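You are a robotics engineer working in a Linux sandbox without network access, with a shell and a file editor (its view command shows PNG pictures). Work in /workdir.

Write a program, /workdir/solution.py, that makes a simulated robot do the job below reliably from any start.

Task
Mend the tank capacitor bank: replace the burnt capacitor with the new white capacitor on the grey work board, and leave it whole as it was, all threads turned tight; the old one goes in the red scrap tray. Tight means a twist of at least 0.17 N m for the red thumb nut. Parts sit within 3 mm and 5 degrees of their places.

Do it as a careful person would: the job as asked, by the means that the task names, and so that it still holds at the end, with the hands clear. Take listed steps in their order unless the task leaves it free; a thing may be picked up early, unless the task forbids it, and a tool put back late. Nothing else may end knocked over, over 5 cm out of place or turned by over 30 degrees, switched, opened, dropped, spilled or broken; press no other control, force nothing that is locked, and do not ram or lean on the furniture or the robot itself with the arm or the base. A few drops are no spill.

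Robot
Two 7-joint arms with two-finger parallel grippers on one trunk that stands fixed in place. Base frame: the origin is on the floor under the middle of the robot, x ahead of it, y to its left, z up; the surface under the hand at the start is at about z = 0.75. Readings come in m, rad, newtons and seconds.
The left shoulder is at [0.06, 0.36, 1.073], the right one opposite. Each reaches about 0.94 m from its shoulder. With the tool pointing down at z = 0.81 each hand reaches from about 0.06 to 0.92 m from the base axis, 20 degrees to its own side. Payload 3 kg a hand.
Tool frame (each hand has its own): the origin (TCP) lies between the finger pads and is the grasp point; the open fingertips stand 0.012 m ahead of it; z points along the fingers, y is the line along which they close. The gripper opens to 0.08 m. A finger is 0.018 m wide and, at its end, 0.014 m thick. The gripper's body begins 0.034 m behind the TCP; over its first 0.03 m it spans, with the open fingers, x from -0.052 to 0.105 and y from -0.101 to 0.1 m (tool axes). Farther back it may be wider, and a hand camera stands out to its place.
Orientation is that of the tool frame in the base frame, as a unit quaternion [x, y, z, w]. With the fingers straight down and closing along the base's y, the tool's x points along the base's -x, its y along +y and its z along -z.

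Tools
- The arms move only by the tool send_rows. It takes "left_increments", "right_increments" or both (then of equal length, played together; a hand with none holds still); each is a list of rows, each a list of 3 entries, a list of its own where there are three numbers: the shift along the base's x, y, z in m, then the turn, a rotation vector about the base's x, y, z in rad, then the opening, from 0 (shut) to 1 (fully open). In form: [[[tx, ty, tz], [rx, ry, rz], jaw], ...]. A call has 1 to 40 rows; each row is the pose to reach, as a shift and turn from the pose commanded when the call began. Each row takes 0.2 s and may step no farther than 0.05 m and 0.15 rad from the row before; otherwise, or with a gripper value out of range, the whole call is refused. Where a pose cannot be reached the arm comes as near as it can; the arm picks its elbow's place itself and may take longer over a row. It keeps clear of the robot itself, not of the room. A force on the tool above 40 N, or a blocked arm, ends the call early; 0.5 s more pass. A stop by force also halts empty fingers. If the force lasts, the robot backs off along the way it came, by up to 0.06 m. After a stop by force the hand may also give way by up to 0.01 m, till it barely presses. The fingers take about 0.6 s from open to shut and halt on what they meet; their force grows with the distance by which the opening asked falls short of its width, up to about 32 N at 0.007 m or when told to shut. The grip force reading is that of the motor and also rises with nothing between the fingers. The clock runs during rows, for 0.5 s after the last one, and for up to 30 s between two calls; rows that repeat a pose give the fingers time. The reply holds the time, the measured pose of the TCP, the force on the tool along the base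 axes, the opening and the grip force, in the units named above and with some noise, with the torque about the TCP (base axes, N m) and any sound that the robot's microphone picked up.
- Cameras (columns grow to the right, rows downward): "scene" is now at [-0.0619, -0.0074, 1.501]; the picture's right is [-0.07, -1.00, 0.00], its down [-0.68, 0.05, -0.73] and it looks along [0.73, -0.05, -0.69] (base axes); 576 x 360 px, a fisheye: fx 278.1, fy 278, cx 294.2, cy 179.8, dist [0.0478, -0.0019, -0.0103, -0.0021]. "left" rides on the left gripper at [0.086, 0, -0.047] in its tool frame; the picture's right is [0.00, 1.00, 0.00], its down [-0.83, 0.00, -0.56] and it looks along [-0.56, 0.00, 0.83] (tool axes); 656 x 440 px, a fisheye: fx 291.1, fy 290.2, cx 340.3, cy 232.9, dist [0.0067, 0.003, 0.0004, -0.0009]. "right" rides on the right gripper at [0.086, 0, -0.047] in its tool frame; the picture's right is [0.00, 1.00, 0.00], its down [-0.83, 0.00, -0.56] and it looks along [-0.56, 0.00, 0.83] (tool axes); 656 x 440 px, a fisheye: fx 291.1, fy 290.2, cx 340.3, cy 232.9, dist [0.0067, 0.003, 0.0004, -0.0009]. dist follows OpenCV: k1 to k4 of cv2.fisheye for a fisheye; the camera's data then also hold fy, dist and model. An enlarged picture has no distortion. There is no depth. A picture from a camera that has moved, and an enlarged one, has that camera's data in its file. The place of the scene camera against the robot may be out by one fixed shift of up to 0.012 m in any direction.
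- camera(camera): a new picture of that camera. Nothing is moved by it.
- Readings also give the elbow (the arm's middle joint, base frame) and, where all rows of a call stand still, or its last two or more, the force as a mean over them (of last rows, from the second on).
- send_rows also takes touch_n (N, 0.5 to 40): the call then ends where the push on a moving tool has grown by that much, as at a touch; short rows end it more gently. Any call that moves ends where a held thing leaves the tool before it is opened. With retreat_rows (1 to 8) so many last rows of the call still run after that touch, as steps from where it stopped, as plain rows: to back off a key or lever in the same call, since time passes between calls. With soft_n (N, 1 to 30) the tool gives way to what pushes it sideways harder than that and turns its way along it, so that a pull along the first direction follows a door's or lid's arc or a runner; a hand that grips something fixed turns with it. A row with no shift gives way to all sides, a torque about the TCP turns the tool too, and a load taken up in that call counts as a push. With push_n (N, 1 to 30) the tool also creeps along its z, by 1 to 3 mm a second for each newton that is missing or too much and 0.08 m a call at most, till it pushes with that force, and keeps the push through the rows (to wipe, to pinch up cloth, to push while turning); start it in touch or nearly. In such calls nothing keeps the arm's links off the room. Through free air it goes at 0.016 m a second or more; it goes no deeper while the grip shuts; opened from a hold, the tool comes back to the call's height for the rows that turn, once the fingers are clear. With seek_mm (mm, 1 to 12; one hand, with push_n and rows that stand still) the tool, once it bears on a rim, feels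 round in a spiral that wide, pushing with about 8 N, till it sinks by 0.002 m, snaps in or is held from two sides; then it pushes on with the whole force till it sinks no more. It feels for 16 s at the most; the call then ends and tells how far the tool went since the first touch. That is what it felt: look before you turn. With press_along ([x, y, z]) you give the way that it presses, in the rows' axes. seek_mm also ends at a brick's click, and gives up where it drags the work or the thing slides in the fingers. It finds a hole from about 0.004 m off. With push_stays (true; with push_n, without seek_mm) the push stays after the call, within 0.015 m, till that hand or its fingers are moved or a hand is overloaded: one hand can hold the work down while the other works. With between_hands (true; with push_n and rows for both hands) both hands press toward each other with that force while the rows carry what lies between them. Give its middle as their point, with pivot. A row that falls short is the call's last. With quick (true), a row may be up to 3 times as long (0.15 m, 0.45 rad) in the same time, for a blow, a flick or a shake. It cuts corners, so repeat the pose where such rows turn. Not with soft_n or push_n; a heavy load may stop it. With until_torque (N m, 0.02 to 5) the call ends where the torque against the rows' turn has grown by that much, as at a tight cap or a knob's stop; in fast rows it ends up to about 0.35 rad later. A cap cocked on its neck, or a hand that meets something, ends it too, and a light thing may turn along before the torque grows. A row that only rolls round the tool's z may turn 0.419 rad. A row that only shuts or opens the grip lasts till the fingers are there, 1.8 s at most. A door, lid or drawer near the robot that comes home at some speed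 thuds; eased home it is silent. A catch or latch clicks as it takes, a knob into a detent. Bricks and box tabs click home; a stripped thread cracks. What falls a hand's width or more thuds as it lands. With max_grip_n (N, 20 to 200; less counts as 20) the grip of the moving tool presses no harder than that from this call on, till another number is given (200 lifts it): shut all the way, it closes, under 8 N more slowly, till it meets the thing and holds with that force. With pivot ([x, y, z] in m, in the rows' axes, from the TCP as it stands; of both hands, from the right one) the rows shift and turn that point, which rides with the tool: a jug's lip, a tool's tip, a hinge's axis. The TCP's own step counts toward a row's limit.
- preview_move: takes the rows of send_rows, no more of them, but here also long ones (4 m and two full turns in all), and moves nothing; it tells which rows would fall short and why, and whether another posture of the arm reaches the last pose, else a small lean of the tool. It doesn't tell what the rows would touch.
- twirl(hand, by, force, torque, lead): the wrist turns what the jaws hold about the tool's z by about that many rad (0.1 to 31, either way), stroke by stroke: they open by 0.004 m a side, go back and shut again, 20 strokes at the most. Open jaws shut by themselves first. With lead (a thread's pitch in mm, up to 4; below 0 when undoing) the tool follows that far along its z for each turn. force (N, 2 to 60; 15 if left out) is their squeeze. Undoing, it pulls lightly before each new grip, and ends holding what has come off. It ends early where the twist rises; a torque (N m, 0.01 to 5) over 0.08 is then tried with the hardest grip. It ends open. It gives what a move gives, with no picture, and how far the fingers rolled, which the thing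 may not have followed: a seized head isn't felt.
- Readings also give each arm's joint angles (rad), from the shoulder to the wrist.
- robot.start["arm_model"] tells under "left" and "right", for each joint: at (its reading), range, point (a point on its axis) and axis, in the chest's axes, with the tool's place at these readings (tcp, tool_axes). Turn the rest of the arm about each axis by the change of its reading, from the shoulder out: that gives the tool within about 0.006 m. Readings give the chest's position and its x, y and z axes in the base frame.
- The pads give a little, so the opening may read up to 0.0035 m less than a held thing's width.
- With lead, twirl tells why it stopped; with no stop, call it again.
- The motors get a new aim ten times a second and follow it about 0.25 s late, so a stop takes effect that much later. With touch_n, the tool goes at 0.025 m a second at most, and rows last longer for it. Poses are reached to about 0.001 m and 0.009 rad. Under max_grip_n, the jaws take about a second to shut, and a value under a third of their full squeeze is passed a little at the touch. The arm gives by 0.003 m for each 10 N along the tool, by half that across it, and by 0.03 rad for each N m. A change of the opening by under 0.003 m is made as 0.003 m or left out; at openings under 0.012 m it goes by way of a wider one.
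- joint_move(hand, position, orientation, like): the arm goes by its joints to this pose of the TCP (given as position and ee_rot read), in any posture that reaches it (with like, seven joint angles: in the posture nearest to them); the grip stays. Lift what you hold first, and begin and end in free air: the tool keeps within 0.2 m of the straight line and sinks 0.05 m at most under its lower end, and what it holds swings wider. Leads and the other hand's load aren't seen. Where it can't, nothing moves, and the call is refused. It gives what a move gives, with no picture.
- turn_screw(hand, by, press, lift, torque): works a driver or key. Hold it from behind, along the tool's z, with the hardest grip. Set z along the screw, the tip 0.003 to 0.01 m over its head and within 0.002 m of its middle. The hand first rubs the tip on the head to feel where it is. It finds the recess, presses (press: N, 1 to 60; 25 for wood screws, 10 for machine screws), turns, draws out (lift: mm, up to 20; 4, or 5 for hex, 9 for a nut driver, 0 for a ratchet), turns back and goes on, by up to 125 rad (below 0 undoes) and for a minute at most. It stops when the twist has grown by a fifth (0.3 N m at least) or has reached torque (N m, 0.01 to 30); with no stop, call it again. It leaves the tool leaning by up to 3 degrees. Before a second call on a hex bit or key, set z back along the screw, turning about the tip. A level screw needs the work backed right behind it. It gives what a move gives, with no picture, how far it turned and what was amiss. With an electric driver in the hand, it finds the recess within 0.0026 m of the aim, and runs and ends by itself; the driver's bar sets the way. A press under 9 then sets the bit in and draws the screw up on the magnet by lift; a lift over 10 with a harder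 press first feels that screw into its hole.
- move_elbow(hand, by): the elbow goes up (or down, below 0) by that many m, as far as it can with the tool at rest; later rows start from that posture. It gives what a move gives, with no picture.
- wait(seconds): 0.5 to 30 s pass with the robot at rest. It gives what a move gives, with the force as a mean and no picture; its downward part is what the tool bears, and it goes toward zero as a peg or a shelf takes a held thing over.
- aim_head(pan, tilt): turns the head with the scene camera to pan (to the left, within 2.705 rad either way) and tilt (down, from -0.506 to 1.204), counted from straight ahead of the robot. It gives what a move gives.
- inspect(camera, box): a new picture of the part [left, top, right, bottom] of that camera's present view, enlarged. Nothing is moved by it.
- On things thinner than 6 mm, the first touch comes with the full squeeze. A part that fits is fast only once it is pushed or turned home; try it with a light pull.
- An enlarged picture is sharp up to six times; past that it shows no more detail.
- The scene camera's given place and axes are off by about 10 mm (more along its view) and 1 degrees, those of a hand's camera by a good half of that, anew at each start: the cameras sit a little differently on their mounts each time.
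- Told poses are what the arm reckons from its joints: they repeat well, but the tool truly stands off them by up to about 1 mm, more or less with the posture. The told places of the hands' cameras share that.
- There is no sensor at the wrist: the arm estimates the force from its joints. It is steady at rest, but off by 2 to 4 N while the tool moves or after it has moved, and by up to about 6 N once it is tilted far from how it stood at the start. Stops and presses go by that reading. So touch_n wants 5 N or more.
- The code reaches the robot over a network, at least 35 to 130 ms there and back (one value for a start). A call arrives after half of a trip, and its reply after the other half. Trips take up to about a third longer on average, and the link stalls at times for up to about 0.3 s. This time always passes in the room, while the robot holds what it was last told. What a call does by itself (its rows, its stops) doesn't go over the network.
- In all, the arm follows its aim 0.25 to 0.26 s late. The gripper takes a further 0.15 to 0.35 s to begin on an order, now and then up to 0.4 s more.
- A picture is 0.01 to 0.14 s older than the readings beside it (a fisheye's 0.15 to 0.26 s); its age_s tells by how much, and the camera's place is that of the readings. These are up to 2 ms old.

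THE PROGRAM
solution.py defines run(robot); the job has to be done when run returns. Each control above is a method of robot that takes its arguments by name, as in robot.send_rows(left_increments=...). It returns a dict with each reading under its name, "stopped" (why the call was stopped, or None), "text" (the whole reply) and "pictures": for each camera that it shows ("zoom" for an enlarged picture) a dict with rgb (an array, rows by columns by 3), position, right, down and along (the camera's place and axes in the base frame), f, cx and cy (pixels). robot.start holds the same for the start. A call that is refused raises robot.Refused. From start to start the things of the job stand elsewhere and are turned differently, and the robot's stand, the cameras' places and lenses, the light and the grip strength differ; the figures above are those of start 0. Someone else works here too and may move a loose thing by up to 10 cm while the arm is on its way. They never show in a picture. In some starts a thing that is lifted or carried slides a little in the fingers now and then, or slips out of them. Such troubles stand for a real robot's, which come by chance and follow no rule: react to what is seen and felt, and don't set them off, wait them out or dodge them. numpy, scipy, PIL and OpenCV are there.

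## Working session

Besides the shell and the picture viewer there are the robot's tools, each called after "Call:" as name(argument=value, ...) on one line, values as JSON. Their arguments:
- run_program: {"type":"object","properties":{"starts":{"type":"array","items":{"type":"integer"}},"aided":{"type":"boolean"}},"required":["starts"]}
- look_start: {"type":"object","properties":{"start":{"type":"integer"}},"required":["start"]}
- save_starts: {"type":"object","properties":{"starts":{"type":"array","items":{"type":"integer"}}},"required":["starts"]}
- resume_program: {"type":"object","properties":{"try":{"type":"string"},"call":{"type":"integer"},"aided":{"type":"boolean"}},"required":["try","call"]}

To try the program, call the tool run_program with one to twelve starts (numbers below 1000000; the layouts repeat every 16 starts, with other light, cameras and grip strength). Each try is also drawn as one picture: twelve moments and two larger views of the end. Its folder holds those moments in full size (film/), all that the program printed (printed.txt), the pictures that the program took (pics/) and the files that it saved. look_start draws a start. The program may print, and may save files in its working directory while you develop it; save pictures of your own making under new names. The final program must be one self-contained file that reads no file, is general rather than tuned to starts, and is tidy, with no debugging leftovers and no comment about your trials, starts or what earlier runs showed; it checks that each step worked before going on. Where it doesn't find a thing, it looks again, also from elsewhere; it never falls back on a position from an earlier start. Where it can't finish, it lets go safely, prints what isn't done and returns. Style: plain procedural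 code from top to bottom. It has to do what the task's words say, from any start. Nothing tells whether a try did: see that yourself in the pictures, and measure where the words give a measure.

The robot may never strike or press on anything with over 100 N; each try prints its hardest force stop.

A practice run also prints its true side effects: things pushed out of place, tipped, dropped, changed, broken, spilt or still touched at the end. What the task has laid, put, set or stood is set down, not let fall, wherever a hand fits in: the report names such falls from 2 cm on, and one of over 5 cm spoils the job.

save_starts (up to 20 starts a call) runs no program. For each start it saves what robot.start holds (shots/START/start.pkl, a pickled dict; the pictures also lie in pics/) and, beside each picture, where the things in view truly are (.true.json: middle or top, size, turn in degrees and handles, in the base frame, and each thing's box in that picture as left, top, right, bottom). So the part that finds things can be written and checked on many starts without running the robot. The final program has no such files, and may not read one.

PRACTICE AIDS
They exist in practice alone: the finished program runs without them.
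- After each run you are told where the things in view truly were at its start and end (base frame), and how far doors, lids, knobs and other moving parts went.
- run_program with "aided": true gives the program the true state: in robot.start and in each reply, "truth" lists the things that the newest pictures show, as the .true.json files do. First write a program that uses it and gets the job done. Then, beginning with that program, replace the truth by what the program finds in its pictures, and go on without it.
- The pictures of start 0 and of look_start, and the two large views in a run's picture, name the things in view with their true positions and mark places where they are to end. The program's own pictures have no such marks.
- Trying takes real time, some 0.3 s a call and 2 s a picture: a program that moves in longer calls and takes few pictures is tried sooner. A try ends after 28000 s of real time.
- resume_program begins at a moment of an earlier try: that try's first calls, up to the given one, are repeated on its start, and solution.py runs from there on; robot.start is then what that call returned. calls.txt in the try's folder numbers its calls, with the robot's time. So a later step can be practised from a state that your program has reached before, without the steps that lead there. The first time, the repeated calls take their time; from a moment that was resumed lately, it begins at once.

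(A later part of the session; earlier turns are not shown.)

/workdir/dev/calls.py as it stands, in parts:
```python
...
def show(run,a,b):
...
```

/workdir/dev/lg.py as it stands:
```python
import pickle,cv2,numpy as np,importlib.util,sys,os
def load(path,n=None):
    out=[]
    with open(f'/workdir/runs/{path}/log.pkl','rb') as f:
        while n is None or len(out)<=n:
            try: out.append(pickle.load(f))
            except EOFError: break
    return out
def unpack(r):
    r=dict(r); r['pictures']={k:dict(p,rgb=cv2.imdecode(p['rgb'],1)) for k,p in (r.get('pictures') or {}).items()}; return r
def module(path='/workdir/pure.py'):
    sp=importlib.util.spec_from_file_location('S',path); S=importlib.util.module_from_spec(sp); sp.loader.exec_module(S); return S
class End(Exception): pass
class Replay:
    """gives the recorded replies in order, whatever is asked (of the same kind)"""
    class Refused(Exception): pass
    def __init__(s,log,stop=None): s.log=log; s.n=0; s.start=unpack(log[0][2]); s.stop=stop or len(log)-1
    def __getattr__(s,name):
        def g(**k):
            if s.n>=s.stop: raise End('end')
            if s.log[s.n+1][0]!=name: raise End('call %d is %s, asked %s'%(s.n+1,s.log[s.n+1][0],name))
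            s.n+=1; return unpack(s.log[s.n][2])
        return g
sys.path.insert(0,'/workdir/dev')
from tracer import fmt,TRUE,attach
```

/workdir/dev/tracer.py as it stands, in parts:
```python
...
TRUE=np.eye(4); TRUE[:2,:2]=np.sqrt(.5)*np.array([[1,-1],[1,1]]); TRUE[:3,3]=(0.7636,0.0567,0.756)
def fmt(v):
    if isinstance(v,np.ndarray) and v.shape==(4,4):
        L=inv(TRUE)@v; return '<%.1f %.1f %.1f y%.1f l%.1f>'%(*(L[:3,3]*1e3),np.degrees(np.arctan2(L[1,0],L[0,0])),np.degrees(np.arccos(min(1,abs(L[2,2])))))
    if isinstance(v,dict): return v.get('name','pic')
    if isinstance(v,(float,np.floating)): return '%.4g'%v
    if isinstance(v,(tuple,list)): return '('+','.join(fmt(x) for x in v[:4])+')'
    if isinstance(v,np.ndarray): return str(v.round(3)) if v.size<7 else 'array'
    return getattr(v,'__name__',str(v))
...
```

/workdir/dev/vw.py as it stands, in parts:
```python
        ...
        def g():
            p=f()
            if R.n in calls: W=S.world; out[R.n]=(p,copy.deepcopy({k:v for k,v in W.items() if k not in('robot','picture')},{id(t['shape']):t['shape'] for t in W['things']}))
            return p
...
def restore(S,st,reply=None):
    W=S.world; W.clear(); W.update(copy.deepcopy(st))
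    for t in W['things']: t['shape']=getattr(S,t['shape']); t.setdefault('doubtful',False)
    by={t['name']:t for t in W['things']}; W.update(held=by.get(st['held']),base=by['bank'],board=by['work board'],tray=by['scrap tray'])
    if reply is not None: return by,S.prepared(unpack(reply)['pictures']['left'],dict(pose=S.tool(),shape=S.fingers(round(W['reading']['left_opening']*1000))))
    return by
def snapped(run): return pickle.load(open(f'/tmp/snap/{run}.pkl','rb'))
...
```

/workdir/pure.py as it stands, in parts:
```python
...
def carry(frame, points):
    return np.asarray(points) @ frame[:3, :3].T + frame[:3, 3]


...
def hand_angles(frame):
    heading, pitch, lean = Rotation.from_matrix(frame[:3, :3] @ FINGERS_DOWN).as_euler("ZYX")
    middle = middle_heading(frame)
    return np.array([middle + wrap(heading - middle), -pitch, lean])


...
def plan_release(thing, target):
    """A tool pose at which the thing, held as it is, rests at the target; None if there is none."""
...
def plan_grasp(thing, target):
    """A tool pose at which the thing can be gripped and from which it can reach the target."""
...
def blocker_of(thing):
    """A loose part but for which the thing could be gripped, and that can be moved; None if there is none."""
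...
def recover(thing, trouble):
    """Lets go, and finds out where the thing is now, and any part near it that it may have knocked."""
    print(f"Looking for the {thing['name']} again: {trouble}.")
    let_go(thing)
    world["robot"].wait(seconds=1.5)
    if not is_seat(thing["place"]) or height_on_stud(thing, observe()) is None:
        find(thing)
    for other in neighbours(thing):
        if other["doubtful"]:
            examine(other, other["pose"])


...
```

```bash
cd /workdir && cat src/c_move.py; cat dev/vw.py; cat dev/snap.py
```

```text
# ---------------------------------------------------------------- moving

def tool(hand="left"):
    reading = world["reading"]
    return pose(reading[hand + "_position"], Rotation.from_quat(reading[hand + "_ee_rot"]).as_rotvec())


def hand_pose(position, heading, tilt=0.0, lean=0.0):
    """The tool looks down, its camera trailing the heading; a tilt lowers the camera's side."""
    result = pose(position)
    result[:3, :3] = Rotation.from_euler("ZYX", [heading, -tilt, lean]).as_matrix() @ FINGERS_DOWN
    return result


def middle_heading(frame):
    """The heading at which the wrist is in the middle of its range at this place."""
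    x, y, _ = frame[:3, 3] - LEFT_SHOULDER
    return np.arctan2(y, x) - 0.85


def hand_angles(frame):
    heading, pitch, lean = Rotation.from_matrix(frame[:3, :3] @ FINGERS_DOWN).as_euler("ZYX")
    middle = middle_heading(frame)
    return np.array([middle + wrap(heading - middle), -pitch, lean])


def working_heading():
    """The heading with the camera in front of the board, facing it."""
    return yaw_of(world["board"]["pose"]) - np.pi / 2


def overreach(frame):
    """How much longer the arm would have to be for this pose."""
    to_wrist = frame[:3, 3] - 0.207 * frame[:3, 2] - LEFT_SHOULDER
    along = to_wrist @ frame[:3, 2]
    return np.hypot(along, norm(to_wrist - along * frame[:3, 2]) - 0.088) - ARM_LENGTH


def reachable(frame):
    """Whether the wrist's roll and the arm's length allow this pose."""
    roll_room = WRIST_SWEEP / 2 - abs(hand_angles(frame)[0] - middle_heading(frame))
    return overreach(frame) < 0 and roll_room > 0.5 * (np.pi - lean_of(frame)) - 0.2


def drawn_in(poses):
    """The poses, each moved toward the shoulder as far as the arm's length demands."""
    return [nudged(p, unit((LEFT_SHOULDER - p[:3, 3]) * (1, 1, 0)) * 1.2 * max(overreach(p), 0))
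            for p in poses]


def path(start, goal, step, turn_step=0.13):
    """Poses from start to goal along a straight line, the wrist staying within its range."""
    first, last = (np.r_[frame[:3, 3], hand_angles(frame)] for frame in (start, goal))
    count = int(max(norm((last - first)[:3]) / step, np.abs(last - first)[3:].sum() / turn_step)) + 1
    return [hand_pose(between[:3], *between[3:]) for between in np.linspace(first, last, count + 1)[1:]]


def row(shift=(0, 0, 0), turn=(0, 0, 0)):
    return [[float(x) for x in shift], [float(x) for x in turn], world["opening"] / FULL_OPENING]


def send(rows, **options):
    """Plays rows on the left arm and tells whether they ran to their end."""
    reading = world["reading"] = world["robot"].send_rows(left_increments=rows, **options)
    held = world["held"]
    if held:
        held["pose"] = tool() @ held["grip"]
        if reading["left_opening"] < held["shape"]["width"] - 0.005:
            world["held"] = None
            raise Astray("it slipped out of the fingers")
    return not reading["stopped"]


def follow(poses, **options):
    """Moves through the poses and tells whether it got to the last."""
    start = tool()
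    for first in range(0, len(poses), 22):
        part = poses[first:first + 22]
        if not send([row(p[:3, 3] - start[:3, 3], turn_between(start, p)) for p in part], **options):
            return False
        start = part[-1]
    return True


def feel_along(height, force=7):
    """Goes straight up or down to this height and tells whether a touch stopped it sooner."""
    return not follow(path(tool(), at_height(tool(), height), 0.005), touch_n=force)


def set_fingers(opening):
    world["opening"] = float(opening)
    send([row()])


def roll(opening, rise, angle):
    """Sets the fingers, then the height, then turns the downward hand anticlockwise from above."""
    world["opening"] = float(opening)
    count = int(abs(angle) / 0.4) + 1
    send([row()] + [row(UP * rise, UP * angle * k / count) for k in range(count + 1)])


def hand_points(opening):
    return np.vstack([HAND_BODY, fingers(round(opening * 1000))["bulk"]])


def free_height(poses):
    """The lowest height of the tool at which the hand and its load touch nothing at these poses."""
    held = world["held"]
    points = hand_points(world["reading"]["left_opening"])
    if held:
        points = np.vstack([points, carry(held["grip"], held["shape"]["bulk"])])
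    heights = relief(others(held))
    return max(frame[2, 3] - clearance(carry(frame, points), heights) for frame in poses)


def above(goal, gap, lowest=0.0):
    return at_height(goal, max(free_height([goal]) + gap, goal[2, 3] + gap, lowest))


def travel(goal):
    """Goes to a pose in free air, over everything on the way, and comes to rest there."""
    for _ in range(3):
        start = tool()
        level = free_height([start, goal] + drawn_in(path(start, goal, 0.01, 0.06))) + 0.013
        if distance(at_height(start, goal[2, 3]), goal) < 0.004 and norm(turn_between(start, goal)) < 0.04:
            level = 0.0
        corners = [at_height(end, max(level, end[2, 3])) for end in (start, goal)]
        poses = []
        for begin, end in zip([start] + corners, corners + [goal]):
            if distance(begin, end) > 0.001 or norm(turn_between(begin, end)) > 0.01:
                poses += drawn_in(path(begin, end, 0.035) + [end])
        arrived = follow((poses or [goal]) + [goal])
        if arrived and distance(tool(), goal) < 0.003 and norm(turn_between(tool(), goal)) < 0.03:
            return
        if not arrived:
            feel_along(tool()[2, 3] + 0.03, force=15)
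    raise Unfinished("the hand cannot get to where it is needed")


def go_over(spot, height, aside=0.0):
    """Brings the tool this high above the table and as nearly over the spot as the arm can."""
    offset = np.r_[spot[:2], world["table"]] - LEFT_SHOULDER
    for share in np.linspace(1, 0.6, 21):
        view = hand_pose(LEFT_SHOULDER + offset * (share, share, 1), working_heading() + aside)
        view = above(view, 0.02, world["table"] + height)
        if reachable(view):
            travel(view)
            return


def rest_right_arm():
    shift = RIGHT_HAND_REST - tool("right")[:3, 3]
    count = int(norm(shift) / 0.045) + 1
    world["reading"] = world["robot"].send_rows(
        right_increments=[[(shift * (k + 1) / count).tolist(), [0, 0, 0], 1.0] for k in range(count)])


from lg import *
import copy
def replay(run,stop,path='/workdir/pure.py',hook=None):
    """replays a run with a given program up to a call; returns module and the robot"""
    S=module(path); R=Replay(load(run,stop),stop)
    if hook: hook(S,R)
    try: S.run(R)
    except End as e:
        if str(e)!='end': print('replay ended:',e)
    return S,R
def draw(S,pic,things,zoom=2,box=None,raw=False):
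    im=np.clip(pic['image']*255*1.3,0,255).astype(np.uint8)[...,::-1].copy(); im=cv2.resize(im,None,fx=zoom,fy=zoom,interpolation=cv2.INTER_CUBIC)
    for t in things:
        for solid in t['shape']['marks']:
            P,O=S.outline(solid,t['pose'],pic['eye']); free=S.unhidden(pic,P+0.0007*O,S.others(t)+[t])
            if not free.any(): continue
            P,O=P[free],O[free]; f=S.edge_offsets(pic,P,O,solid['colour'],0.0015)
            for p,ok in zip(S.project(pic,P),np.abs(f)<0.0015): cv2.circle(im,tuple(np.rint((p+0.5)*zoom-0.5).astype(int)),1,(0,255,0) if ok else (255,0,255),-1)
    if box: im=im[box[1]*zoom:box[3]*zoom,box[0]*zoom:box[2]*zoom]
    return im
def snaps(run,calls,path):
    """world states right after the pictures of these calls"""
    out={}
    def hook(S,R):
        f=S.take_picture
        def g():
            p=f()
            if R.n in calls: W=S.world; out[R.n]=(p,copy.deepcopy({k:v for k,v in W.items() if k not in('robot','picture')},{id(t['shape']):t['shape'] for t in W['things']}))
            return p
        S.take_picture=g
    S,R=replay(run,max(calls),path,hook); return S,out
def restore(S,st,reply=None):
    W=S.world; W.clear(); W.update(copy.deepcopy(st))
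    for t in W['things']: t['shape']=getattr(S,t['shape']); t.setdefault('doubtful',False)
    by={t['name']:t for t in W['things']}; W.update(held=by.get(st['held']),base=by['bank'],board=by['work board'],tray=by['scrap tray'])
    if reply is not None: return by,S.prepared(unpack(reply)['pictures']['left'],dict(pose=S.tool(),shape=S.fingers(round(W['reading']['left_opening']*1000))))
    return by
def snapped(run): return pickle.load(open(f'/tmp/snap/{run}.pkl','rb'))
import glob
def allruns(): return sorted(os.path.basename(f)[:-4] for f in glob.glob('/tmp/snap/*.pkl'))
def at(S,run,c):
    for kind,i,st,x in snapped(run):
        if kind=='pic' and i==c:
            by,pic=restore(S,st,x); return by,pic,x
def plain(pic): return np.clip(pic['image']*255*1.3,0,255).astype(np.uint8)[...,::-1].copy()
from vw import *
# saves, for each picture of a run, the state just after it was taken; and each sink
run,path=sys.argv[1],sys.argv[2]; out=[]
def state(S):
    W=S.world; names={id(getattr(S,k)):k for k in ('NUT','SLEEVE','CAPACITOR','BURNT','BAR','GUARD','BASE','TRAY','BOARD')}
    return dict(things=[dict(copy.deepcopy({k:v for k,v in t.items() if k!='shape'}),shape=names[id(t['shape'])]) for t in W['things']],held=W['held'] and W['held']['name'],mount=W['mount'].copy(),gain=W['gain'].copy(),table=W['table'],reading={k:v for k,v in W['reading'].items() if k!='pictures'},opening=W['opening'])
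def hook(S,R):
    f=S.take_picture
    def g():
        p=f(); out.append(('pic',R.n,state(S),R.log[R.n][2])); return p
    S.take_picture=g; h=S.sink
    def sink(*a):
        st=state(S); r=h(*a); out.append(('sink',R.n,state(S),(a,r,st))); return r
    S.sink=sink
    S.print=lambda *a:None
L=load(run); S,R=replay(run,len(L)-1,path,hook); print(run,R.n,len(L)-1)
os.makedirs('/tmp/snap',exist_ok=True); pickle.dump(out,open(f'/tmp/snap/{run}.pkl','wb'))
```

```bash
cd /workdir && python3 -c "
from PIL import Image
ims=[Image.open(f'runs/026_start{s}/pics/{n}_left.png') for s,n in ((24,199),(24,201),(59,200),(59,202))]
W,H=ims[0].size
m=Image.new('RGB',(2*W,2*H))
for i,im in enumerate(ims): m.paste(im,((i%2)*W,(i//2)*H))
m.save('/tmp/g4.png')"; grep -n -i -B12 -A14 "slipped" runs/026_start24/trace.txt | head -70 | cut -c1-200
```

```text
(no output)
```

View /tmp/g4.png

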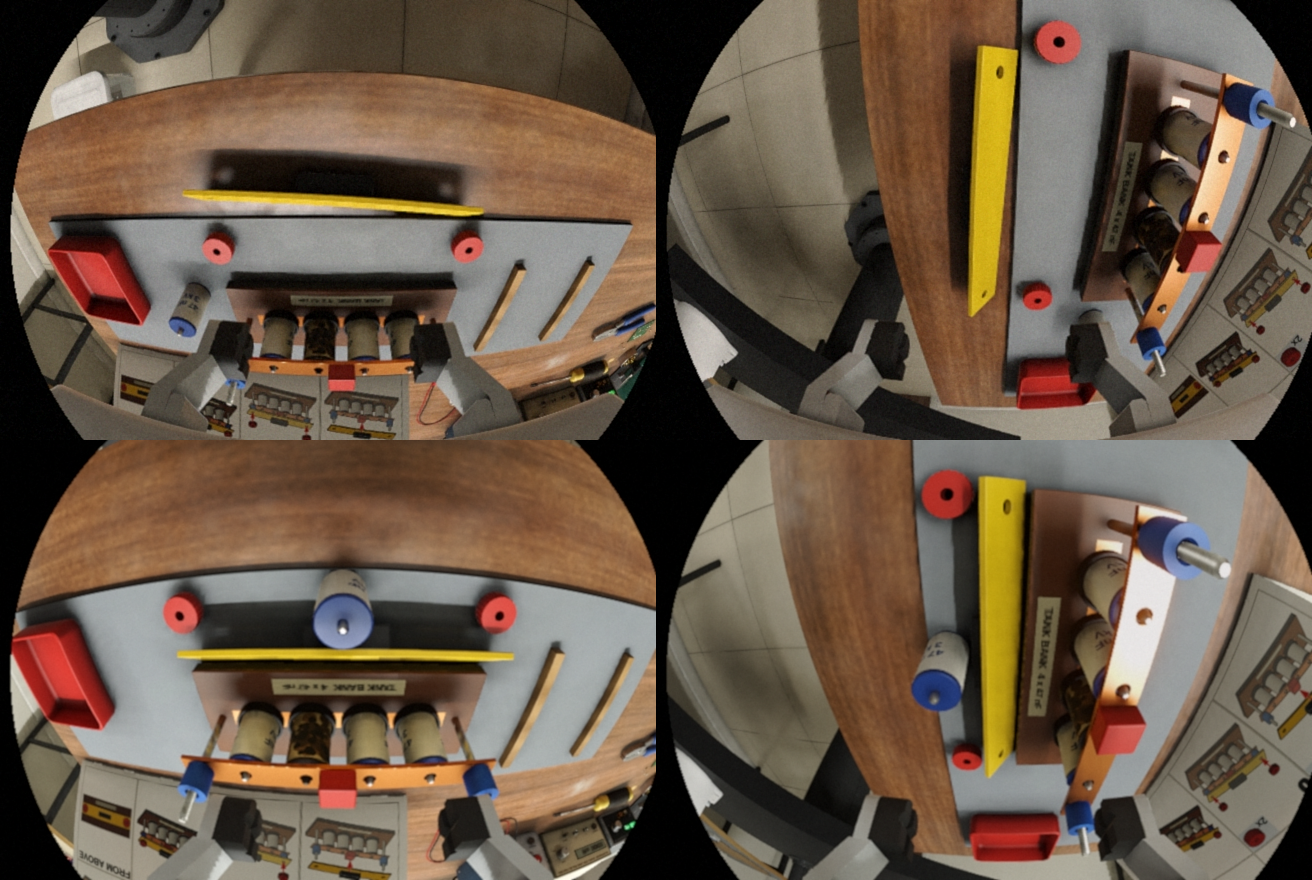

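```bash
cd /workdir && cat dev/calls.py; for s in 24 59; do echo == $s; grep -n "recover" runs/026_start$s/trace.txt | head -1; n=$(grep -n "recover" runs/026_start$s/trace.txt | head -1 | cut -d: -f1); sed -n "$((n-14)),$((n+3))p" runs/026_start$s/trace.txt | cut -c1-220; done
```

```text
from lg import *
import re
from scipy.spatial.transform import Rotation as Rot
def show(run,a,b):
    L=load(run)
    for i in range(a,min(b,len(L))):
        n,k,r=L[i]
        if n=='camera': print(i,'camera'); continue
        if 'refused' in r: print(i,n,r); continue
        d=''
        if n=='send_rows' and 'left_increments' in k:
            rows=k['left_increments']; d='%d rows to %s rz %.2f jaw %.0f %s'%(len(rows),(np.array(rows[-1][0])*1e3).round(1),rows[-1][1][2],rows[-1][2]*80,{x:y for x,y in k.items() if x!='left_increments'} or '')
        if n=='twirl': d=' | '.join(l for l in r['text'].split('\n') if re.match('fingers|strokes|stopped',l))[:110]
        if 'left_position' not in r: print(i,n,r['text'][:100]); continue
        P=np.linalg.inv(TRUE)@np.r_[r['left_position'],1]
        print(i,r['t'],d or n,'->',(P[:3]*1e3).round(1),'o%.1f'%(r['left_opening']*1e3),'F',r['left_wrist_force'],'Tz',r['left_wrist_torque'][2],(r['stopped'] or '')[:50],'SOUND' if 'sound' in r['text'] else '')
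if __name__=='__main__': show(sys.argv[1],int(sys.argv[2]),int(sys.argv[3]))
== 24
== 59sed: invalid option -- '1'
Usage: sed [OPTION]... {script-only-if-no-other-script} [input-file]...

  -n, --quiet, --silent
                 suppress automatic printing of pattern space
      --debug
                 annotate program execution
  -e script, --expression=script
                 add the script to the commands to be executed
  -f script-file, --file=script-file
                 add the contents of script-file to the commands to be executed
  --follow-symlinks
                 follow symlinks when processing in place
  -i[SUFFIX], --in-place[=SUFFIX]
                 edit files in place (makes backup if SUFFIX supplied)
  -l N, --line-length=N
                 specify the desired line-wrap length for the 'l' command
  --posix
                 disable all GNU extensions.
  -E, -r, --regexp-extended
                 use extended regular expressions in the script
                 (for portability use POSIX -E).
  -s, --separate
                 consider files as separate rather than as a single,
                 continuous long stream.
      --sandbox
                 operate in sandbox mode (disable e/r/w commands).
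  -u, --unbuffered
                 load minimal amounts of data from the input files and flush
                 the output buffers more often
  -z, --null-data
                 separate lines by NUL characters
      --help     display this help and exit
      --version  output version information and exit

If no -e, --expression, -f, or --file option is given, then the first
non-option argument is taken as the sed script to interpret.  All
remaining arguments are names of input files; if no input files are
specified, then the standard input is read.

GNU sed home page: <https://www.gnu.org/software/sed/>.
General help using GNU software: <https://www.gnu.org/gethelp/>.
sed: invalid option -- '1'
Usage: sed [OPTION]... {script-only-if-no-other-script} [input-file]...

  -n, --quiet, --silent
                 suppress automatic printing of pattern space
      --debug
                 annotate program execution
  -e script, --expression=script
                 add the script to the commands to be executed
  -f script-file, --file=script-file
                 add the contents of script-file to the commands to be executed
  --follow-symlinks
                 follow symlinks when processing in place
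  -i[SUFFIX], --in-place[=SUFFIX]
                 edit files in place (makes backup if SUFFIX supplied)
  -l N, --line-length=N
                 specify the desired line-wrap length for the 'l' command
  --posix
                 disable all GNU extensions.
  -E, -r, --regexp-extended
                 use extended regular expressions in the script
                 (for portability use POSIX -E).
  -s, --separate
                 consider files as separate rather than as a single,
                 continuous long stream.
      --sandbox
                 operate in sandbox mode (disable e/r/w commands).
  -u, --unbuffered
                 load minimal amounts of data from the input files and flush
                 the output buffers more often
  -z, --null-data
                 separate lines by NUL characters
      --help     display this help and exit
      --version  output version information and exit

If no -e, --expression, -f, or --file option is given, then the first
non-option argument is taken as the sed script to interpret.  All
remaining arguments are names of input files; if no input files are
specified, then the standard input is read.

GNU sed home page: <https://www.gnu.org/software/sed/>.
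General help using GNU software: <https://www.gnu.org/gethelp/>.
```

```bash
cd /workdir && grep -l "slipped" runs/*/printed.txt | while read f; do echo "$f: $(grep slipped $f | sed 's/Looking for the //; s/ again.*//' | tr '\n' ',') $(tail -2 $f | head -1 | cut -c1-60)"; done; cat dev/dropper.py; cat dev/snapall.sh
```

```text
runs/013_start16/printed.txt: guard, The bank is mended.
runs/013_start24/printed.txt: sleeve 2,bus bar, Stopped: the bank cannot be found. Not done: putting the ban
runs/016_start17/printed.txt: guard, Stopped: the fingers did not close on it. Not done: tighteni
runs/016_start39/printed.txt: nut 1,guard, Stopped: the guard cannot be found. Not done: putting the ba
runs/017_start1/printed.txt: nut 1,nut 2, Stopped: the fingers cannot get round the nut 2. Not done: t
runs/017_start10/printed.txt: nut 1,nut 1,nut 2, Stopped: the fingers cannot get round the nut 2. Not done: t
runs/017_start12/printed.txt: guard,burnt capacitor, Stopped: the burnt capacitor cannot be found. Not done: putt
runs/017_start14/printed.txt: nut 1,nut 1,nut 2,sleeve 1,sleeve 2,sleeve 2,sleeve 2,bus bar, Stopped: the bus bar cannot be found. Not done: taking the b
runs/017_start2/printed.txt: nut 1,sleeve 1,sleeve 1,sleeve 2,burnt capacitor, Stopped: the hand cannot get to where it is needed. Not done
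runs/017_start3/printed.txt: sleeve 1,bus bar, Stopped: the fingers cannot get round the bus bar. Not done:
runs/017_start4/printed.txt: nut 1,sleeve 1,sleeve 2, Stopped: the sleeve 2 cannot be found. Not done: taking the 
runs/017_start5/printed.txt: nut 1,nut 2, Stopped: the fingers cannot get round the nut 2. Not done: t
runs/017_start6/printed.txt: nut 1,sleeve 1,bus bar,bus bar,bus bar,burnt capacitor, Stopped: the hand cannot get to where it is needed. Not done
runs/017_start7/printed.txt: nut 1,nut 2,nut 2, Stopped: the fingers cannot get round the nut 2. Not done: t
runs/017_start8/printed.txt: nut 1,guard,sleeve 2,bus bar,new capacitor, Stopped: the new capacitor cannot be found. Not done: fittin
runs/017_start9/printed.txt: nut 1,nut 1,guard, Stopped: the fingers cannot get round the guard. Not done: t
runs/018_start48/printed.txt: bus bar,bus bar, The bank is mended.
runs/018_start50/printed.txt: new capacitor, Stopped: there is no place to put the new capacitor down. No
runs/019_start0/printed.txt: sleeve 2, Stopped: the burnt capacitor cannot be found. Not done: putt
runs/019_start12/printed.txt: nut 1, Stopped: the fingers cannot get round the nut 1. Not done: t
runs/019_start2/printed.txt: guard,burnt capacitor, The bank is mended.
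runs/019_start3/printed.txt: sleeve 1,bus bar, The bank is mended.
runs/019_start4/printed.txt: sleeve 1, Stopped: the burnt capacitor cannot be found. Not done: putt
runs/019_start5/printed.txt: burnt capacitor, Stopped: the burnt capacitor cannot be found. Not done: putt
runs/019_start7/printed.txt: sleeve 1, Stopped: the burnt capacitor cannot be found. Not done: putt
runs/019_start8/printed.txt: sleeve 2, Stopped: the fingers cannot get round the burnt capacitor. N
runs/019_start9/printed.txt: sleeve 1,bus bar, Stopped: the burnt capacitor cannot be found. Not done: putt
runs/021_start0/printed.txt: nut 2,guard,new capacitor,new capacitor, The bank is mended.
runs/021_start1/printed.txt: nut 2,sleeve 1,burnt capacitor, The bank is mended.
runs/021_start10/printed.txt: guard,new capacitor,bus bar, The bank is mended.
runs/021_start11/printed.txt: bus bar,new capacitor, Stopped: the new capacitor cannot be found. Not done: fittin
runs/021_start13/printed.txt: nut 1, Stopped: the fingers cannot get round the nut 1. Not done: t
runs/021_start14/printed.txt: nut 1,new capacitor, Stopped: the new capacitor cannot be found. Not done: fittin
runs/021_start15/printed.txt: burnt capacitor,new capacitor, Stopped: the new capacitor cannot be found. Not done: fittin
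runs/021_start4/printed.txt: nut 1,burnt capacitor,new capacitor,new capacitor, Stopped: there is no place to put the new capacitor down. No
runs/021_start5/printed.txt: nut 1,burnt capacitor, Stopped: the fingers cannot get round the burnt capacitor. N
runs/021_start6/printed.txt: sleeve 1,burnt capacitor, Stopped: the fingers cannot get round the burnt capacitor. N
runs/021_start7/printed.txt: sleeve 1,sleeve 1, The bank is mended.
runs/021_start9/printed.txt: nut 1, Stopped: the nut 1 cannot be found. Not done: taking the ban
runs/022_start56/printed.txt: burnt capacitor,new capacitor,new capacitor, The bank is mended.
runs/022_start57/printed.txt: guard,guard, Stopped: the guard does not go where it belongs. Not done: p
runs/022_start58/printed.txt: new capacitor, The bank is mended.
runs/022_start59/printed.txt: nut 2,guard,new capacitor,nut 1, The bank is mended.
runs/022_start60/printed.txt: nut 2, The new capacitor may not be where it was meant to rest: the
runs/022_start61/printed.txt: guard,nut 1, The bank is mended.
runs/022_start62/printed.txt: new capacitor, The bank is mended.
runs/022_start63/printed.txt: new capacitor,new capacitor, Stopped: the new capacitor does not go where it belongs. Not
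runs/022_start64/printed.txt: burnt capacitor, Stopped: the fingers cannot get round the burnt capacitor. N
runs/022_start65/printed.txt: guard, Stopped: the guard does not go where it belongs. Not done: t
runs/022_start66/printed.txt: nut 2, The bank is mended.
runs/022_start67/printed.txt: new capacitor,guard,nut 1, Stopped: the nut 2 does not get tight. Not done: tightening 
runs/023_start72/printed.txt: burnt capacitor, Looking for the bus bar again: it is not where it was.
runs/023_start74/printed.txt: bus bar, Looking for the bus bar again: it slipped out of the fingers
runs/024_start72/printed.txt: nut 1, The bank is mended.
runs/024_start74/printed.txt: nut 1,bus bar, The bank is mended.
runs/025_start1/printed.txt: new capacitor, The bank is mended.
runs/025_start14/printed.txt: sleeve 2, The bank is mended.
runs/025_start39/printed.txt: new capacitor, Stopped: the new capacitor does not go where it belongs. Not
runs/025_start59/printed.txt: burnt capacitor,bus bar, Stopped: the bus bar cannot be found. Not done: putting the 
runs/025_start74/printed.txt: guard, The bank is mended.
runs/026_start17/printed.txt: nut 1, The bank is mended.
runs/026_start24/printed.txt: guard, Stopped: the guard does not go where it belongs. Not done: t
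runs/026_start39/printed.txt: nut 1, The bank is mended.
runs/026_start59/printed.txt: guard, Stopped: the guard does not go where it belongs. Not done: t
_rng=np.random.default_rng(); _lift=lift; _send=send; _due={}
def lift(thing):
    _lift(thing)
    _due.clear()
    if not thing['toppled'] and _rng.random()<dict(nut=.15,sleeve=.08,burnt=.12,new=.5,guard=.15,bus=.05)[thing['name'].split()[0]]: _due.update(rows=int(_rng.integers(1,11)))
_done={}
def send(rows,**options):
    if _due and world['held'] and not options:
        k=_due['rows']
        if k>len(rows): _due['rows']-=len(rows)
        else:
            _due.clear(); h=world['held']; o=(h['shape']['width']+0.008)/FULL_OPENING
            k=max(k-1,0); rows=[[r[0],r[1],r[2] if i<k else o] for i,r in enumerate(rows[:k+2])]
            world['reading']=world['robot'].send_rows(left_increments=rows)
            print('DROP',h['name'],'t',world['reading']['t'])
            return _send([row(UP*0.0)])
    return _send(rows,**options)
#!/bin/bash
# snapall.sh 017
export OMP_NUM_THREADS=1 OPENBLAS_NUM_THREADS=1
ls /workdir/runs | grep "^$1_" | xargs -P2 -I{} python3 /workdir/dev/snap.py {} /workdir/dev/v$1.py
```

```bash
cd /workdir && cat > dev/slipat.py <<'E'
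from calls import *
run=sys.argv[1]; L=load(run); prev=None
for i,(n,k,r) in enumerate(L):
    if n=='send_rows' and r.get('stopped') and ('left' in r['stopped'] or 'slip' in r['stopped'] or 'held' in r['stopped']):
        show(run,i-3,i+3); print(r['stopped']); print()
E
cd dev; python3 slipat.py 026_start24 | cut -c1-200; python3 slipat.py 026_start59 | cut -c1-200; cat lg.py | head -60
```

```text
10 20.4 15 rows to [ 0.3 -1.2 -0.3] rz -1.57 jaw 40  -> [-8.340e+01  1.000e-01  1.443e+02] o40.1 F [0.1, 1.1, 0.2] Tz -0.02  
11 camera
12 22.1 3 rows to [-0.8  0.1 -4.5] rz 0.01 jaw 12  -> [-84.6   0.9 139.9] o12.0 F [0.3, 0.8, 0.3] Tz -0.2  
13 24.3 13 rows to [  0.    0.  -60.1] rz -0.00 jaw 12 {'touch_n': 7} -> [-83.9   0.8 110.1] o12.0 F [-1.0, -0.9, 2.2] Tz 0.06 stopped in row 8 (left hand): the force on the too 
14 25.5 3 rows to [ 0.  0. 30.] rz 0.00 jaw 12  -> [-84.7   1.  140. ] o12.0 F [1.3, -0.2, 0.5] Tz -0.18  
15 32.2 22 rows to [0.6 0.3 8.5] rz -2.76 jaw 36  -> [-83.6   0.8 148.7] o35.9 F [-2.1, 0.3, 0.1] Tz -0.14  
stopped in row 8 (left hand): the force on the tool changed by as much as was asked; the commanded pose now lies on the row's line, as far along as the tool got

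36 100.0 3 rows to [  0.   0. -32.] rz 0.00 jaw 0  -> [-95.5  81.   31.8] o23.9 F [0.1, 0.4, 2.6] Tz -0.2  
37 camera
38 101.2 2 rows to [-0.2 -0.1  0.5] rz 0.00 jaw 0  -> [-95.5  81.   31.9] o23.9 F [0.0, 0.6, 2.5] Tz -0.2  
39 102.9 5 rows to [  0.    0.  -23.6] rz 0.00 jaw 0 {'touch_n': 7} -> [-96.1  80.5  16. ] o23.9 F [-0.3, 1.1, 1.2] Tz 0.01 stopped in row 5 (left hand): the force on the too 
40 104.0 1 rows to [0. 0. 0.] rz 0.00 jaw 36  -> [-96.1  80.5  15.9] o36.9 F [-0.6, 1.0, 1.0] Tz 0.01  
41 105.2 3 rows to [ 0.  0. 30.] rz 0.00 jaw 36  -> [-96.   80.9  45.9] o36.9 F [-1.5, 1.6, 0.8] Tz -0.1  
stopped in row 5 (left hand): the force on the tool changed by as much as was asked; the commanded pose now lies on the row's line, as far along as the tool got

64 180.1 4 rows to [  0.   0. -64.] rz 0.00 jaw 0  -> [95.8 81.1 31.2] o23.9 F [0.4, 0.7, 0.5] Tz 0.03  
65 camera
66 181.2 2 rows to [0.1 0.5 0.1] rz -0.01 jaw 0  -> [96.6 80.9 31.6] o23.9 F [1.0, -0.2, 0.6] Tz -0.06  
67 182.9 5 rows to [  0.    0.  -24.3] rz 0.00 jaw 0 {'touch_n': 7} -> [96.8 80.7 15. ] o23.9 F [0.7, 3.9, 0.0] Tz 0.04 stopped in row 5 (left hand): the force on the too 
68 184.1 1 rows to [0. 0. 0.] rz 0.00 jaw 36  -> [96.8 80.7 14.9] o35.9 F [0.8, 3.6, -0.9] Tz 0.06  
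69 186.0 3 rows to [ 0.  0. 30.] rz 0.00 jaw 36  -> [96.7 81.3 44.1] o35.9 F [0.8, -0.5, -1.7] Tz -0.13  
stopped in row 5 (left hand): the force on the tool changed by as much as was asked; the commanded pose now lies on the row's line, as far along as the tool got

74 192.1 7 rows to [  0.    0.  -30.7] rz -0.00 jaw 62 {'touch_n': 7} -> [ 0.7  0.8 98.9] o61.9 F [-0.9, 1.3, 1.9] Tz -0.05  
75 193.7 1 rows to [0. 0. 0.] rz 0.00 jaw 0  -> [ 0.8  0.8 99. ] o49.2 F [-0.8, 1.5, 1.8] Tz -0.04  
76 195.3 5 rows to [ 0.   0.  23.1] rz -0.00 jaw 0 {'touch_n': 15} -> [  0.6   0.9 121.4] o49.2 F [-1.7, 2.3, -0.8] Tz -0.25  
77 197.4 13 rows to [-111.8  111.   -93.4] rz 0.00 jaw 0  -> [ -0.4 145.8 129.8] o0.0 F [1.5, -1.0, 1.8] Tz -0.06 stopped in row 7 (left hand): the held thing left  
78 198.8 1 rows to [0. 0. 0.] rz 0.00 jaw 62  -> [ -0.4 145.5 129.9] o62.1 F [1.6, 1.3, 1.2] Tz -0.11  
79 199.9 3 rows to [ 0.  0. 30.] rz 0.00 jaw 62  -> [ -0.5 145.5 159.4] o62.1 F [0.1, 0.8, -0.8] Tz -0.04  
stopped in row 7 (left hand): the held thing left the tool; the commanded pose is now the measured one

10 20.0 15 rows to [ 0.1 -0.6  0.5] rz -1.57 jaw 40  -> [-83.1   0.2 143.7] o40.0 F [0.0, 1.0, 1.0] Tz -0.03  
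11 camera
12 21.6 3 rows to [-0.1  0.2 -3.9] rz -0.00 jaw 12  -> [-83.1   0.2 140.5] o12.1 F [1.6, 0.5, -0.3] Tz -0.01  
13 23.9 13 rows to [  0.    0.  -60.7] rz -0.00 jaw 12 {'touch_n': 7} -> [-83.2   0.3 109.7] o12.1 F [1.3, -1.0, 1.1] Tz 0.05 stopped in row 9 (left hand): the force on the too 
14 25.1 3 rows to [ 0.   0.  30.2] rz 0.00 jaw 12  -> [-8.320e+01  1.000e-01  1.396e+02] o12.1 F [0.2, 0.7, 2.5] Tz 0.04  
15 31.5 22 rows to [-0.1  0.3  8.9] rz -2.84 jaw 36  -> [-83.2   0.3 148.4] o36.1 F [0.8, -0.4, 0.7] Tz 0.03  
stopped in row 9 (left hand): the force on the tool changed by as much as was asked; the commanded pose now lies on the row's line, as far along as the tool got

35 97.1 19 rows to [-65.7  48.  -88.1] rz -1.33 jaw 0  -> [-95.5  80.4  31.7] o24.0 F [1.5, 0.8, 1.0] Tz 0.05  
36 camera
37 98.3 2 rows to [0.2 0.4 0.1] rz -0.00 jaw 0  -> [-94.3  80.8  31.8] o24.0 F [1.7, -0.9, 0.1] Tz 0.01  
38 99.9 5 rows to [  0.   0. -24.] rz -0.00 jaw 0 {'touch_n': 7} -> [-94.4  80.3  15.8] o24.0 F [0.7, -0.8, -0.5] Tz -0.04 stopped in row 5 (left hand): the force on the too 
39 101.0 1 rows to [0. 0. 0.] rz 0.00 jaw 36  -> [-94.5  80.3  15.8] o37.0 F [0.7, -0.9, -0.4] Tz -0.04  
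40 102.2 3 rows to [ 0.  0. 30.] rz 0.00 jaw 36  -> [-94.6  80.8  46.1] o37.0 F [1.9, 0.3, 0.1] Tz -0.14  
stopped in row 5 (left hand): the force on the tool changed by as much as was asked; the commanded pose now lies on the row's line, as far along as the tool got

63 179.9 10 rows to [ -8.3  11.1 -96. ] rz -0.52 jaw 0  -> [97.1 81.4 31.2] o24.0 F [1.0, -1.6, 0.2] Tz 0.02  
64 camera
65 181.1 2 rows to [ 0.  -0.3 -0.5] rz -0.00 jaw 0  -> [97.  81.5 30.1] o24.0 F [0.3, -0.3, 0.5] Tz 0.05  
66 182.7 5 rows to [  0.    0.  -23.4] rz 0.00 jaw 0 {'touch_n': 7} -> [96.7 81.  14.6] o24.0 F [0.6, 0.1, 1.3] Tz -0.03 stopped in row 5 (left hand): the force on the too 
67 183.8 1 rows to [0. 0. 0.] rz 0.00 jaw 36  -> [96.7 81.1 14.6] o36.1 F [0.6, 0.2, 1.3] Tz -0.02  
68 185.0 3 rows to [ 0.  0. 30.] rz 0.00 jaw 36  -> [96.8 81.7 44.8] o36.1 F [1.4, 0.5, 0.3] Tz -0.09  
stopped in row 5 (left hand): the force on the tool changed by as much as was asked; the commanded pose now lies on the row's line, as far along as the tool got

73 191.4 6 rows to [  0.    0.  -29.6] rz 0.00 jaw 62 {'touch_n': 7} -> [ 1.9  0.2 98.6] o62.0 F [0.9, 2.1, 0.6] Tz 0.0  
74 193.0 1 rows to [0. 0. 0.] rz 0.00 jaw 0  -> [ 2.   0.4 98.6] o49.3 F [1.5, 2.2, 0.7] Tz 0.01  
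75 194.6 5 rows to [ 0.  0. 23.] rz 0.00 jaw 0 {'touch_n': 15} -> [  2.2   0.6 122.3] o49.3 F [1.7, -0.9, -0.4] Tz -0.11  
76 196.5 13 rows to [-112.   109.9  -94.7] rz 0.01 jaw 0  -> [  0.7 129.4 128.8] o0.0 F [0.3, -0.7, 0.2] Tz -0.01 stopped in row 7 (left hand): the held thing left  
77 197.9 1 rows to [0. 0. 0.] rz 0.00 jaw 62  -> [  0.8 129.1 128.9] o62.5 F [0.5, -1.4, -0.3] Tz -0.01  
78 199.0 3 rows to [ 0.  0. 30.] rz 0.00 jaw 62  -> [  0.6 129.1 159.3] o62.5 F [-1.2, 1.5, -0.2] Tz 0.01  
stopped in row 7 (left hand): the held thing left the tool; the commanded pose is now the measured one

import pickle,cv2,numpy as np,importlib.util,sys,os
def load(path,n=None):
    out=[]
    with open(f'/workdir/runs/{path}/log.pkl','rb') as f:
        while n is None or len(out)<=n:
            try: out.append(pickle.load(f))
            except EOFError: break
    return out
def unpack(r):
    r=dict(r); r['pictures']={k:dict(p,rgb=cv2.imdecode(p['rgb'],1)) for k,p in (r.get('pictures') or {}).items()}; return r
def module(path='/workdir/pure.py'):
    sp=importlib.util.spec_from_file_location('S',path); S=importlib.util.module_from_spec(sp); sp.loader.exec_module(S); return S
class End(Exception): pass
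class Replay:
    """gives the recorded replies in order, whatever is asked (of the same kind)"""
    class Refused(Exception): pass
    def __init__(s,log,stop=None): s.log=log; s.n=0; s.start=unpack(log[0][2]); s.stop=stop or len(log)-1
    def __getattr__(s,name):
        def g(**k):
            if s.n>=s.stop: raise End('end')
            if s.log[s.n+1][0]!=name: raise End('call %d is %s, asked %s'%(s.n+1,s.log[s.n+1][0],name))
            s.n+=1; return unpack(s.log[s.n][2])
        return g
sys.path.insert(0,'/workdir/dev')
from tracer import fmt,TRUE,attach
```

```bash
cd /workdir && cat dev/resume.py; cat dev/tail_replay.py; cat dev/rec.py; cat dev/t86.py; export OMP_NUM_THREADS=1 OPENBLAS_NUM_THREADS=1; for r in 24 59; do (timeout 560 python3 dev/snap.py 026_start$r dev/v026.py &) ; done; sleep 300; ls -la /tmp/snap | grep 026
```

```text
"""resume.py RUN CALL 'code': solution.py that restores the model as it was at that picture, then runs the code (by = things by name)"""
from vw import *
import base64,subprocess,textwrap
run,c,code=sys.argv[1],int(sys.argv[2]),sys.argv[3]
st=[e[2] for e in snapped(run) if e[0]=='pic' and e[1]==c][0]; st=dict(st,reading=None)
open('/tmp/resume_tail.py','w').write('''import pickle as _p, base64 as _b
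def mend(to_do):
    st=_p.loads(_b.b64decode(%r)); st['reading']=world['reading']; world.update(st)
    for t in world['things']: t['shape']=globals()[t['shape']]; t.setdefault('toppled',False); t.setdefault('doubtful',False); t.setdefault('known',None)
    by={t['name']:t for t in world['things']}; world.update(held=by.get(st['held']),base=by['bank'],board=by['work board'],tray=by['scrap tray'])
%s
'''%(base64.b64encode(pickle.dumps(st)).decode(),textwrap.indent(code,'    ')))
subprocess.run('cd /workdir; python3 build.py dev/tracer.py /tmp/resume_tail.py dev/rec.py',shell=True)
_send=send
def send(rows,**options):
    R=world['robot']; nxt=R.log[R.n+1] if R.n+1<len(R.log) else None
    if world['held'] and nxt and nxt[0]=='send_rows' and not options and rows[-1][2]==0 and (nxt[1].get('left_increments') or [[0,0,0]])[-1][2]>0:
        world['reading']=R.send_rows(left_increments=rows); return _send([row()])
    return _send(rows,**options)
import pickle as _pk, time as _tm, traceback as _tb
class _G:
    def __getattr__(s,n):
        if n in globals(): return globals()[n]
        raise AttributeError(n)
    def __setattr__(s,n,v): globals()[n]=v
def _pack(r):
    r=dict(r); r['pictures']={k:dict(p,rgb=cv2.imencode('.png',np.ascontiguousarray(p['rgb']))[1]) for k,p in (r.get('pictures') or {}).items()}; return r
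class _Rec:
    def __init__(s,robot):
        s.robot=robot; s.start=robot.start; s.Refused=robot.Refused; s.f=open('log.pkl','wb'); _pk.dump(('start',{},_pack(robot.start)),s.f); s.n=0
    def __getattr__(s,name):
        f=getattr(s.robot,name)
        def g(**k):
            s.n+=1
            try: r=f(**k)
            except s.Refused as e:
                _pk.dump((name,k,dict(refused=str(e))),s.f); s.f.flush(); raise
            _pk.dump((name,k,_pack(r)),s.f); s.f.flush(); return r
        return g
_run=run
def run(robot):
    R=_Rec(robot); f=open('trace.txt','w')
    attach(_G(),2,f,lambda:R.n)
    try: _run(R)
    except Exception: print(_tb.format_exc()[-900:])
    print('t',world['reading']['t'],'cpu',round(_tm.process_time()))
"""replays every examine of logged runs offline with the present code; compares with the truth"""
from vw import *
import re
from multiprocessing import Pool
S=module()
CZ=dict(nut=('thumb',.0065),sleeve=('sleeve',.009),burnt=('burnt',.0265),new=('white',.0265),guard=('guard',.0095),bus=('bus',.0085),scrap=('tray',.014))
def job(run):
    out=[]; sn=[e for e in snapped(run) if e[0]=='pic']; idx={e[1]:k for k,e in enumerate(sn)}; lastfind=None
    for line in open(f'/workdir/runs/{run}/trace.txt'):
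        m=re.match(r'\s*\S+ (\d+)\s+examine (.*?) <(\S+) (\S+) (\S+) y(\S+) l(\S+)> = (\w+) (.*)',line)
        if not m or int(m[1]) not in idx: continue
        k=idx[int(m[1])]; name=m[2]; P=[]
        for e in sn[k-2:k+1]:
            by,pic=restore(S,e[2],e[3]); P.append(pic)
        t=by[name]; x=sn[k][3]
        guess,share=S.search(dict(t,pose=None if t['shape']['form']=='round' else TRUE),P[:1],fallen=True)
        g0=TRUE@np.r_[float(m[3])/1e3,float(m[4])/1e3,float(m[5])/1e3,1]
        if guess is None or np.linalg.norm(guess[:3,3]-g0[:3])>0.004: continue
        it=iter(P[1:]); S.go_over=lambda *a:None; S.observe=lambda:next(it)
        ok=S.examine(t,guess); key,cz=CZ[name.split()[0]]
        tr=[np.array(q['centre']) for e in sn[k-1:k+1] for q in e[3].get('truth') or [] if key in q['name'] and 'centre' in q]
        err=min([np.linalg.norm(q-S.carry(t['pose'],(0,0,cz))) for q in tr] or [np.nan])*1e3 if ok else np.nan
        out.append((run,m[1],name,m[8],m[9].strip(),ok,fmt(t['pose']) if ok else None,err))
    return out
runs=[r for r in allruns() if r[:3] in sys.argv[1:]]
with Pool(2) as p: R=sum(p.map(job,runs,1),[])
print(len(R),'good',sum(r[7]<4 for r in R))
for r in R:
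    if not r[7]<4 or r[0]=='025_start39': print(*r[:7],'%.1f'%r[7])
026_start59 171 171
026_start24 170 170
-rw-r--r--  1 agent agent 19932106 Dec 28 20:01 026_start24.pkl
-rw-r--r--  1 agent agent 18124368 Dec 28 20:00 026_start59.pkl
```

```bash
cd /workdir && cat > dev/t90.py <<'E'
from vw import *
import time
S=module()
S.arm_agrees=lambda f:True
for run in sys.argv[1:]:
    for kind,i,st,x in snapped(run):
        if kind!='pic': continue
        by=restore(S,st); g=by['guard']
        if g['toppled'] and g['pose'] is not None: break
    print(run,i,fmt(g['pose']),[(q['name'],q.get('centre')) for q in x.get('truth') or [] if 'guard' in q['name']], np.round(S.carry(g['pose'],(0,0,.0095)),4))
    print((np.linalg.inv(TRUE)@g['pose']).round(3))
    t=time.time(); p=S.plan_grasp(g,'parked'); print('plan',None if p is None else (fmt(p),S.hand_angles(p),(np.linalg.inv(g['pose'])@p)[:3,3].round(4)),time.time()-t)
    if p is None:
        t=time.time(); b=S.blocker_of(g); print('blocker',b and b['name'],time.time()-t)
    else:
        r=S.plan_release(dict(g,grip=np.linalg.inv(p)@g['pose']),'parked'); print('release',fmt(r),S.hand_angles(r),fmt(r@np.linalg.inv(p)@g['pose']))
E
cd dev && python3 t90.py 026_start24 026_start59
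```

```text
Traceback (most recent call last):
  File "/workdir/dev/t90.py", line 10, in <module>
    print(run,i,fmt(g['pose']),[(q['name'],q.get('centre')) for q in x.get('truth') or [] if 'guard' in q['name']], np.round(S.carry(g['pose'],(0,0,.0095)),4))
                                                                                                                             ~~~~~~~^^^^^^^^^^^^^^^^^^^^^^^
  File "/workdir/pure.py", line 82, in carry
    return np.asarray(points) @ frame[:3, :3].T + frame[:3, 3]
                                ~~~~~^^^^^^^^
TypeError: 'NoneType' object is not subscriptable
```

```bash
cd /workdir && for r in 24 59; do grep -n "examine\|plan_\|blocker\|find" runs/026_start$r/trace.txt | sed -n 1,200p | grep -i guard | head -14 | cut -c1-200; echo; done; cat dev/tracer.py | head -40
```

```text
34: 188.8 72    aim plan_grasp guard parked 0.05 = <0.4 0.6 98.8 y90.1 l0.0> 
36: 199.9 80 > find guard
40: 210.4 86    examine guard <-5.8 117.5 10.7 y-3.9 l56.2> = True <-5.8 117.7 10.7 y-3.8 l56.2> loose
41: 210.4 86    aim plan_grasp guard parked 0.05 = None 
42: 210.4 86    aim plan_grasp guard parked 0.05 = None 
44: 240.3 89 > find guard
48: 253.2 95    examine guard <-5.7 117.8 10.7 y-3.9 l56.2> = True <-5.9 117.9 10.7 y176.2 l56.2> loose
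49: 253.2 95    aim plan_grasp guard parked 0.05 = None 
50: 253.2 95    aim plan_grasp guard parked 0.05 = None 
52: 274.8 98 > find guard
56: 287.4 104    examine guard <-5.9 117.5 10.7 y176.1 l56.2> = True <-5.9 117.8 10.7 y176.2 l56.2> loose
57: 287.4 104    aim plan_grasp guard parked 0.05 = None 
58: 287.4 104    aim plan_grasp guard parked 0.05 = None 
60: 309.7 107 > find guard

34: 188.3 71    aim plan_grasp guard parked 0.05 = <2.1 0.7 98.4 y89.7 l0.0> 
36: 199.0 79 > find guard
41: 218.6 87    examine guard <7.0 52.8 16.3 y0.1 l56.2> = True <6.2 52.5 16.3 y-0.1 l56.2> loose
42: 218.6 87    aim plan_grasp guard parked 0.05 = None 
43: 218.6 87    aim plan_grasp guard parked 0.05 = None 
45: 239.8 90 > find guard
49: 253.1 96    examine guard <6.4 52.0 16.3 y-0.1 l56.2> = True <6.2 52.4 16.3 y-0.1 l56.2> loose
50: 253.1 96    aim plan_grasp guard parked 0.05 = None 
51: 253.1 96    aim plan_grasp guard parked 0.05 = None 
53: 273.2 99 > find guard
57: 285.8 105    examine guard <6.6 52.2 16.3 y-0.1 l56.2> = True <6.2 52.5 16.3 y-0.1 l56.2> loose
58: 285.8 105    aim plan_grasp guard parked 0.05 = None 
59: 285.8 105    aim plan_grasp guard parked 0.05 = None 
61: 302.7 108 > find guard

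import numpy as np
from numpy.linalg import inv
TRUE=np.eye(4); TRUE[:2,:2]=np.sqrt(.5)*np.array([[1,-1],[1,1]]); TRUE[:3,3]=(0.7636,0.0567,0.756)
def fmt(v):
    if isinstance(v,np.ndarray) and v.shape==(4,4):
        L=inv(TRUE)@v; return '<%.1f %.1f %.1f y%.1f l%.1f>'%(*(L[:3,3]*1e3),np.degrees(np.arctan2(L[1,0],L[0,0])),np.degrees(np.arccos(min(1,abs(L[2,2])))))
    if isinstance(v,dict): return v.get('name','pic')
    if isinstance(v,(float,np.floating)): return '%.4g'%v
    if isinstance(v,(tuple,list)): return '('+','.join(fmt(x) for x in v[:4])+')'
    if isinstance(v,np.ndarray): return str(v.round(3)) if v.size<7 else 'array'
    return getattr(v,'__name__',str(v))
def attach(S,level=1,file=None,count=lambda:''):
    W=S.world; st=dict(share=None)
    def out(*a): print('%6.1f'%W['reading']['t'],count(),*a,flush=True,file=file)
    def wrap(name,before=False,extra=None,when=None):
        if not hasattr(S,name): return
        f=getattr(S,name)
        def g(*a,**k):
            if before: out('>',name,*[fmt(x) for x in a])
            r=f(*a,**k)
            if not before and (when is None or when(r,a)): out('  ',name,*[fmt(x) for x in a if not (isinstance(x,dict) and 'rgb' in x)],'=',fmt(r),extra(*a) if extra else '')
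            return r
        g.__name__=name; setattr(S,name,g)
    f=S.fit
    def fit(*a,**k):
        r=f(*a,**k); st['share']=r[1]; st['fit']=r[0]; return r
    S.fit=fit
    for n in ('transfer','make_room','drag','find','refind_bank','run_down','tighten','withdraw'): wrap(n,True)
    wrap('survey_bank',extra=lambda *a:'%s mount %s share %s gain %s'%(fmt(W['base']['pose']),(W['mount']*1e3).round(1),fmt(st['share']),(W['gain']*255).round(2)))
    wrap('gauge_height',extra=lambda *a:'table %.4f'%W['table']); wrap('bank_in'); wrap('darkest')
    wrap('spot',extra=lambda t,p:fmt(t['pose'])+' board '+fmt(W['board']['pose']))
    wrap('examine',extra=lambda t,g:fmt(t['pose'])+' '+fmt(t['place'])); wrap('search',when=lambda r,a:r[0] is not None)
    wrap('height_on_stud')
    wrap('sink',when=lambda r,a:len(a)>1 or r>0.002,extra=lambda *a:'F%s'%W['reading']['left_wrist_force'])
    wrap('track_bank',extra=lambda p:fmt(st['fit'])+' '+fmt(st['share']),when=lambda r,a:level>1 or (st['share'] or 0)<0.75)
    wrap('track',extra=lambda t,p:fmt(t['pose'])+' '+fmt(st['share']),when=lambda r,a:level>2 or (st['share'] is not None and st['share']<0.6))
    if level>1:
        wrap('track_load',extra=lambda p:'grip %s'%(W['held']['grip'][:3,3]*1e3).round(1)); wrap('aim')
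        wrap('lift',extra=lambda t:'grip %s'%(t['grip'][:3,3]*1e3).round(1))
```

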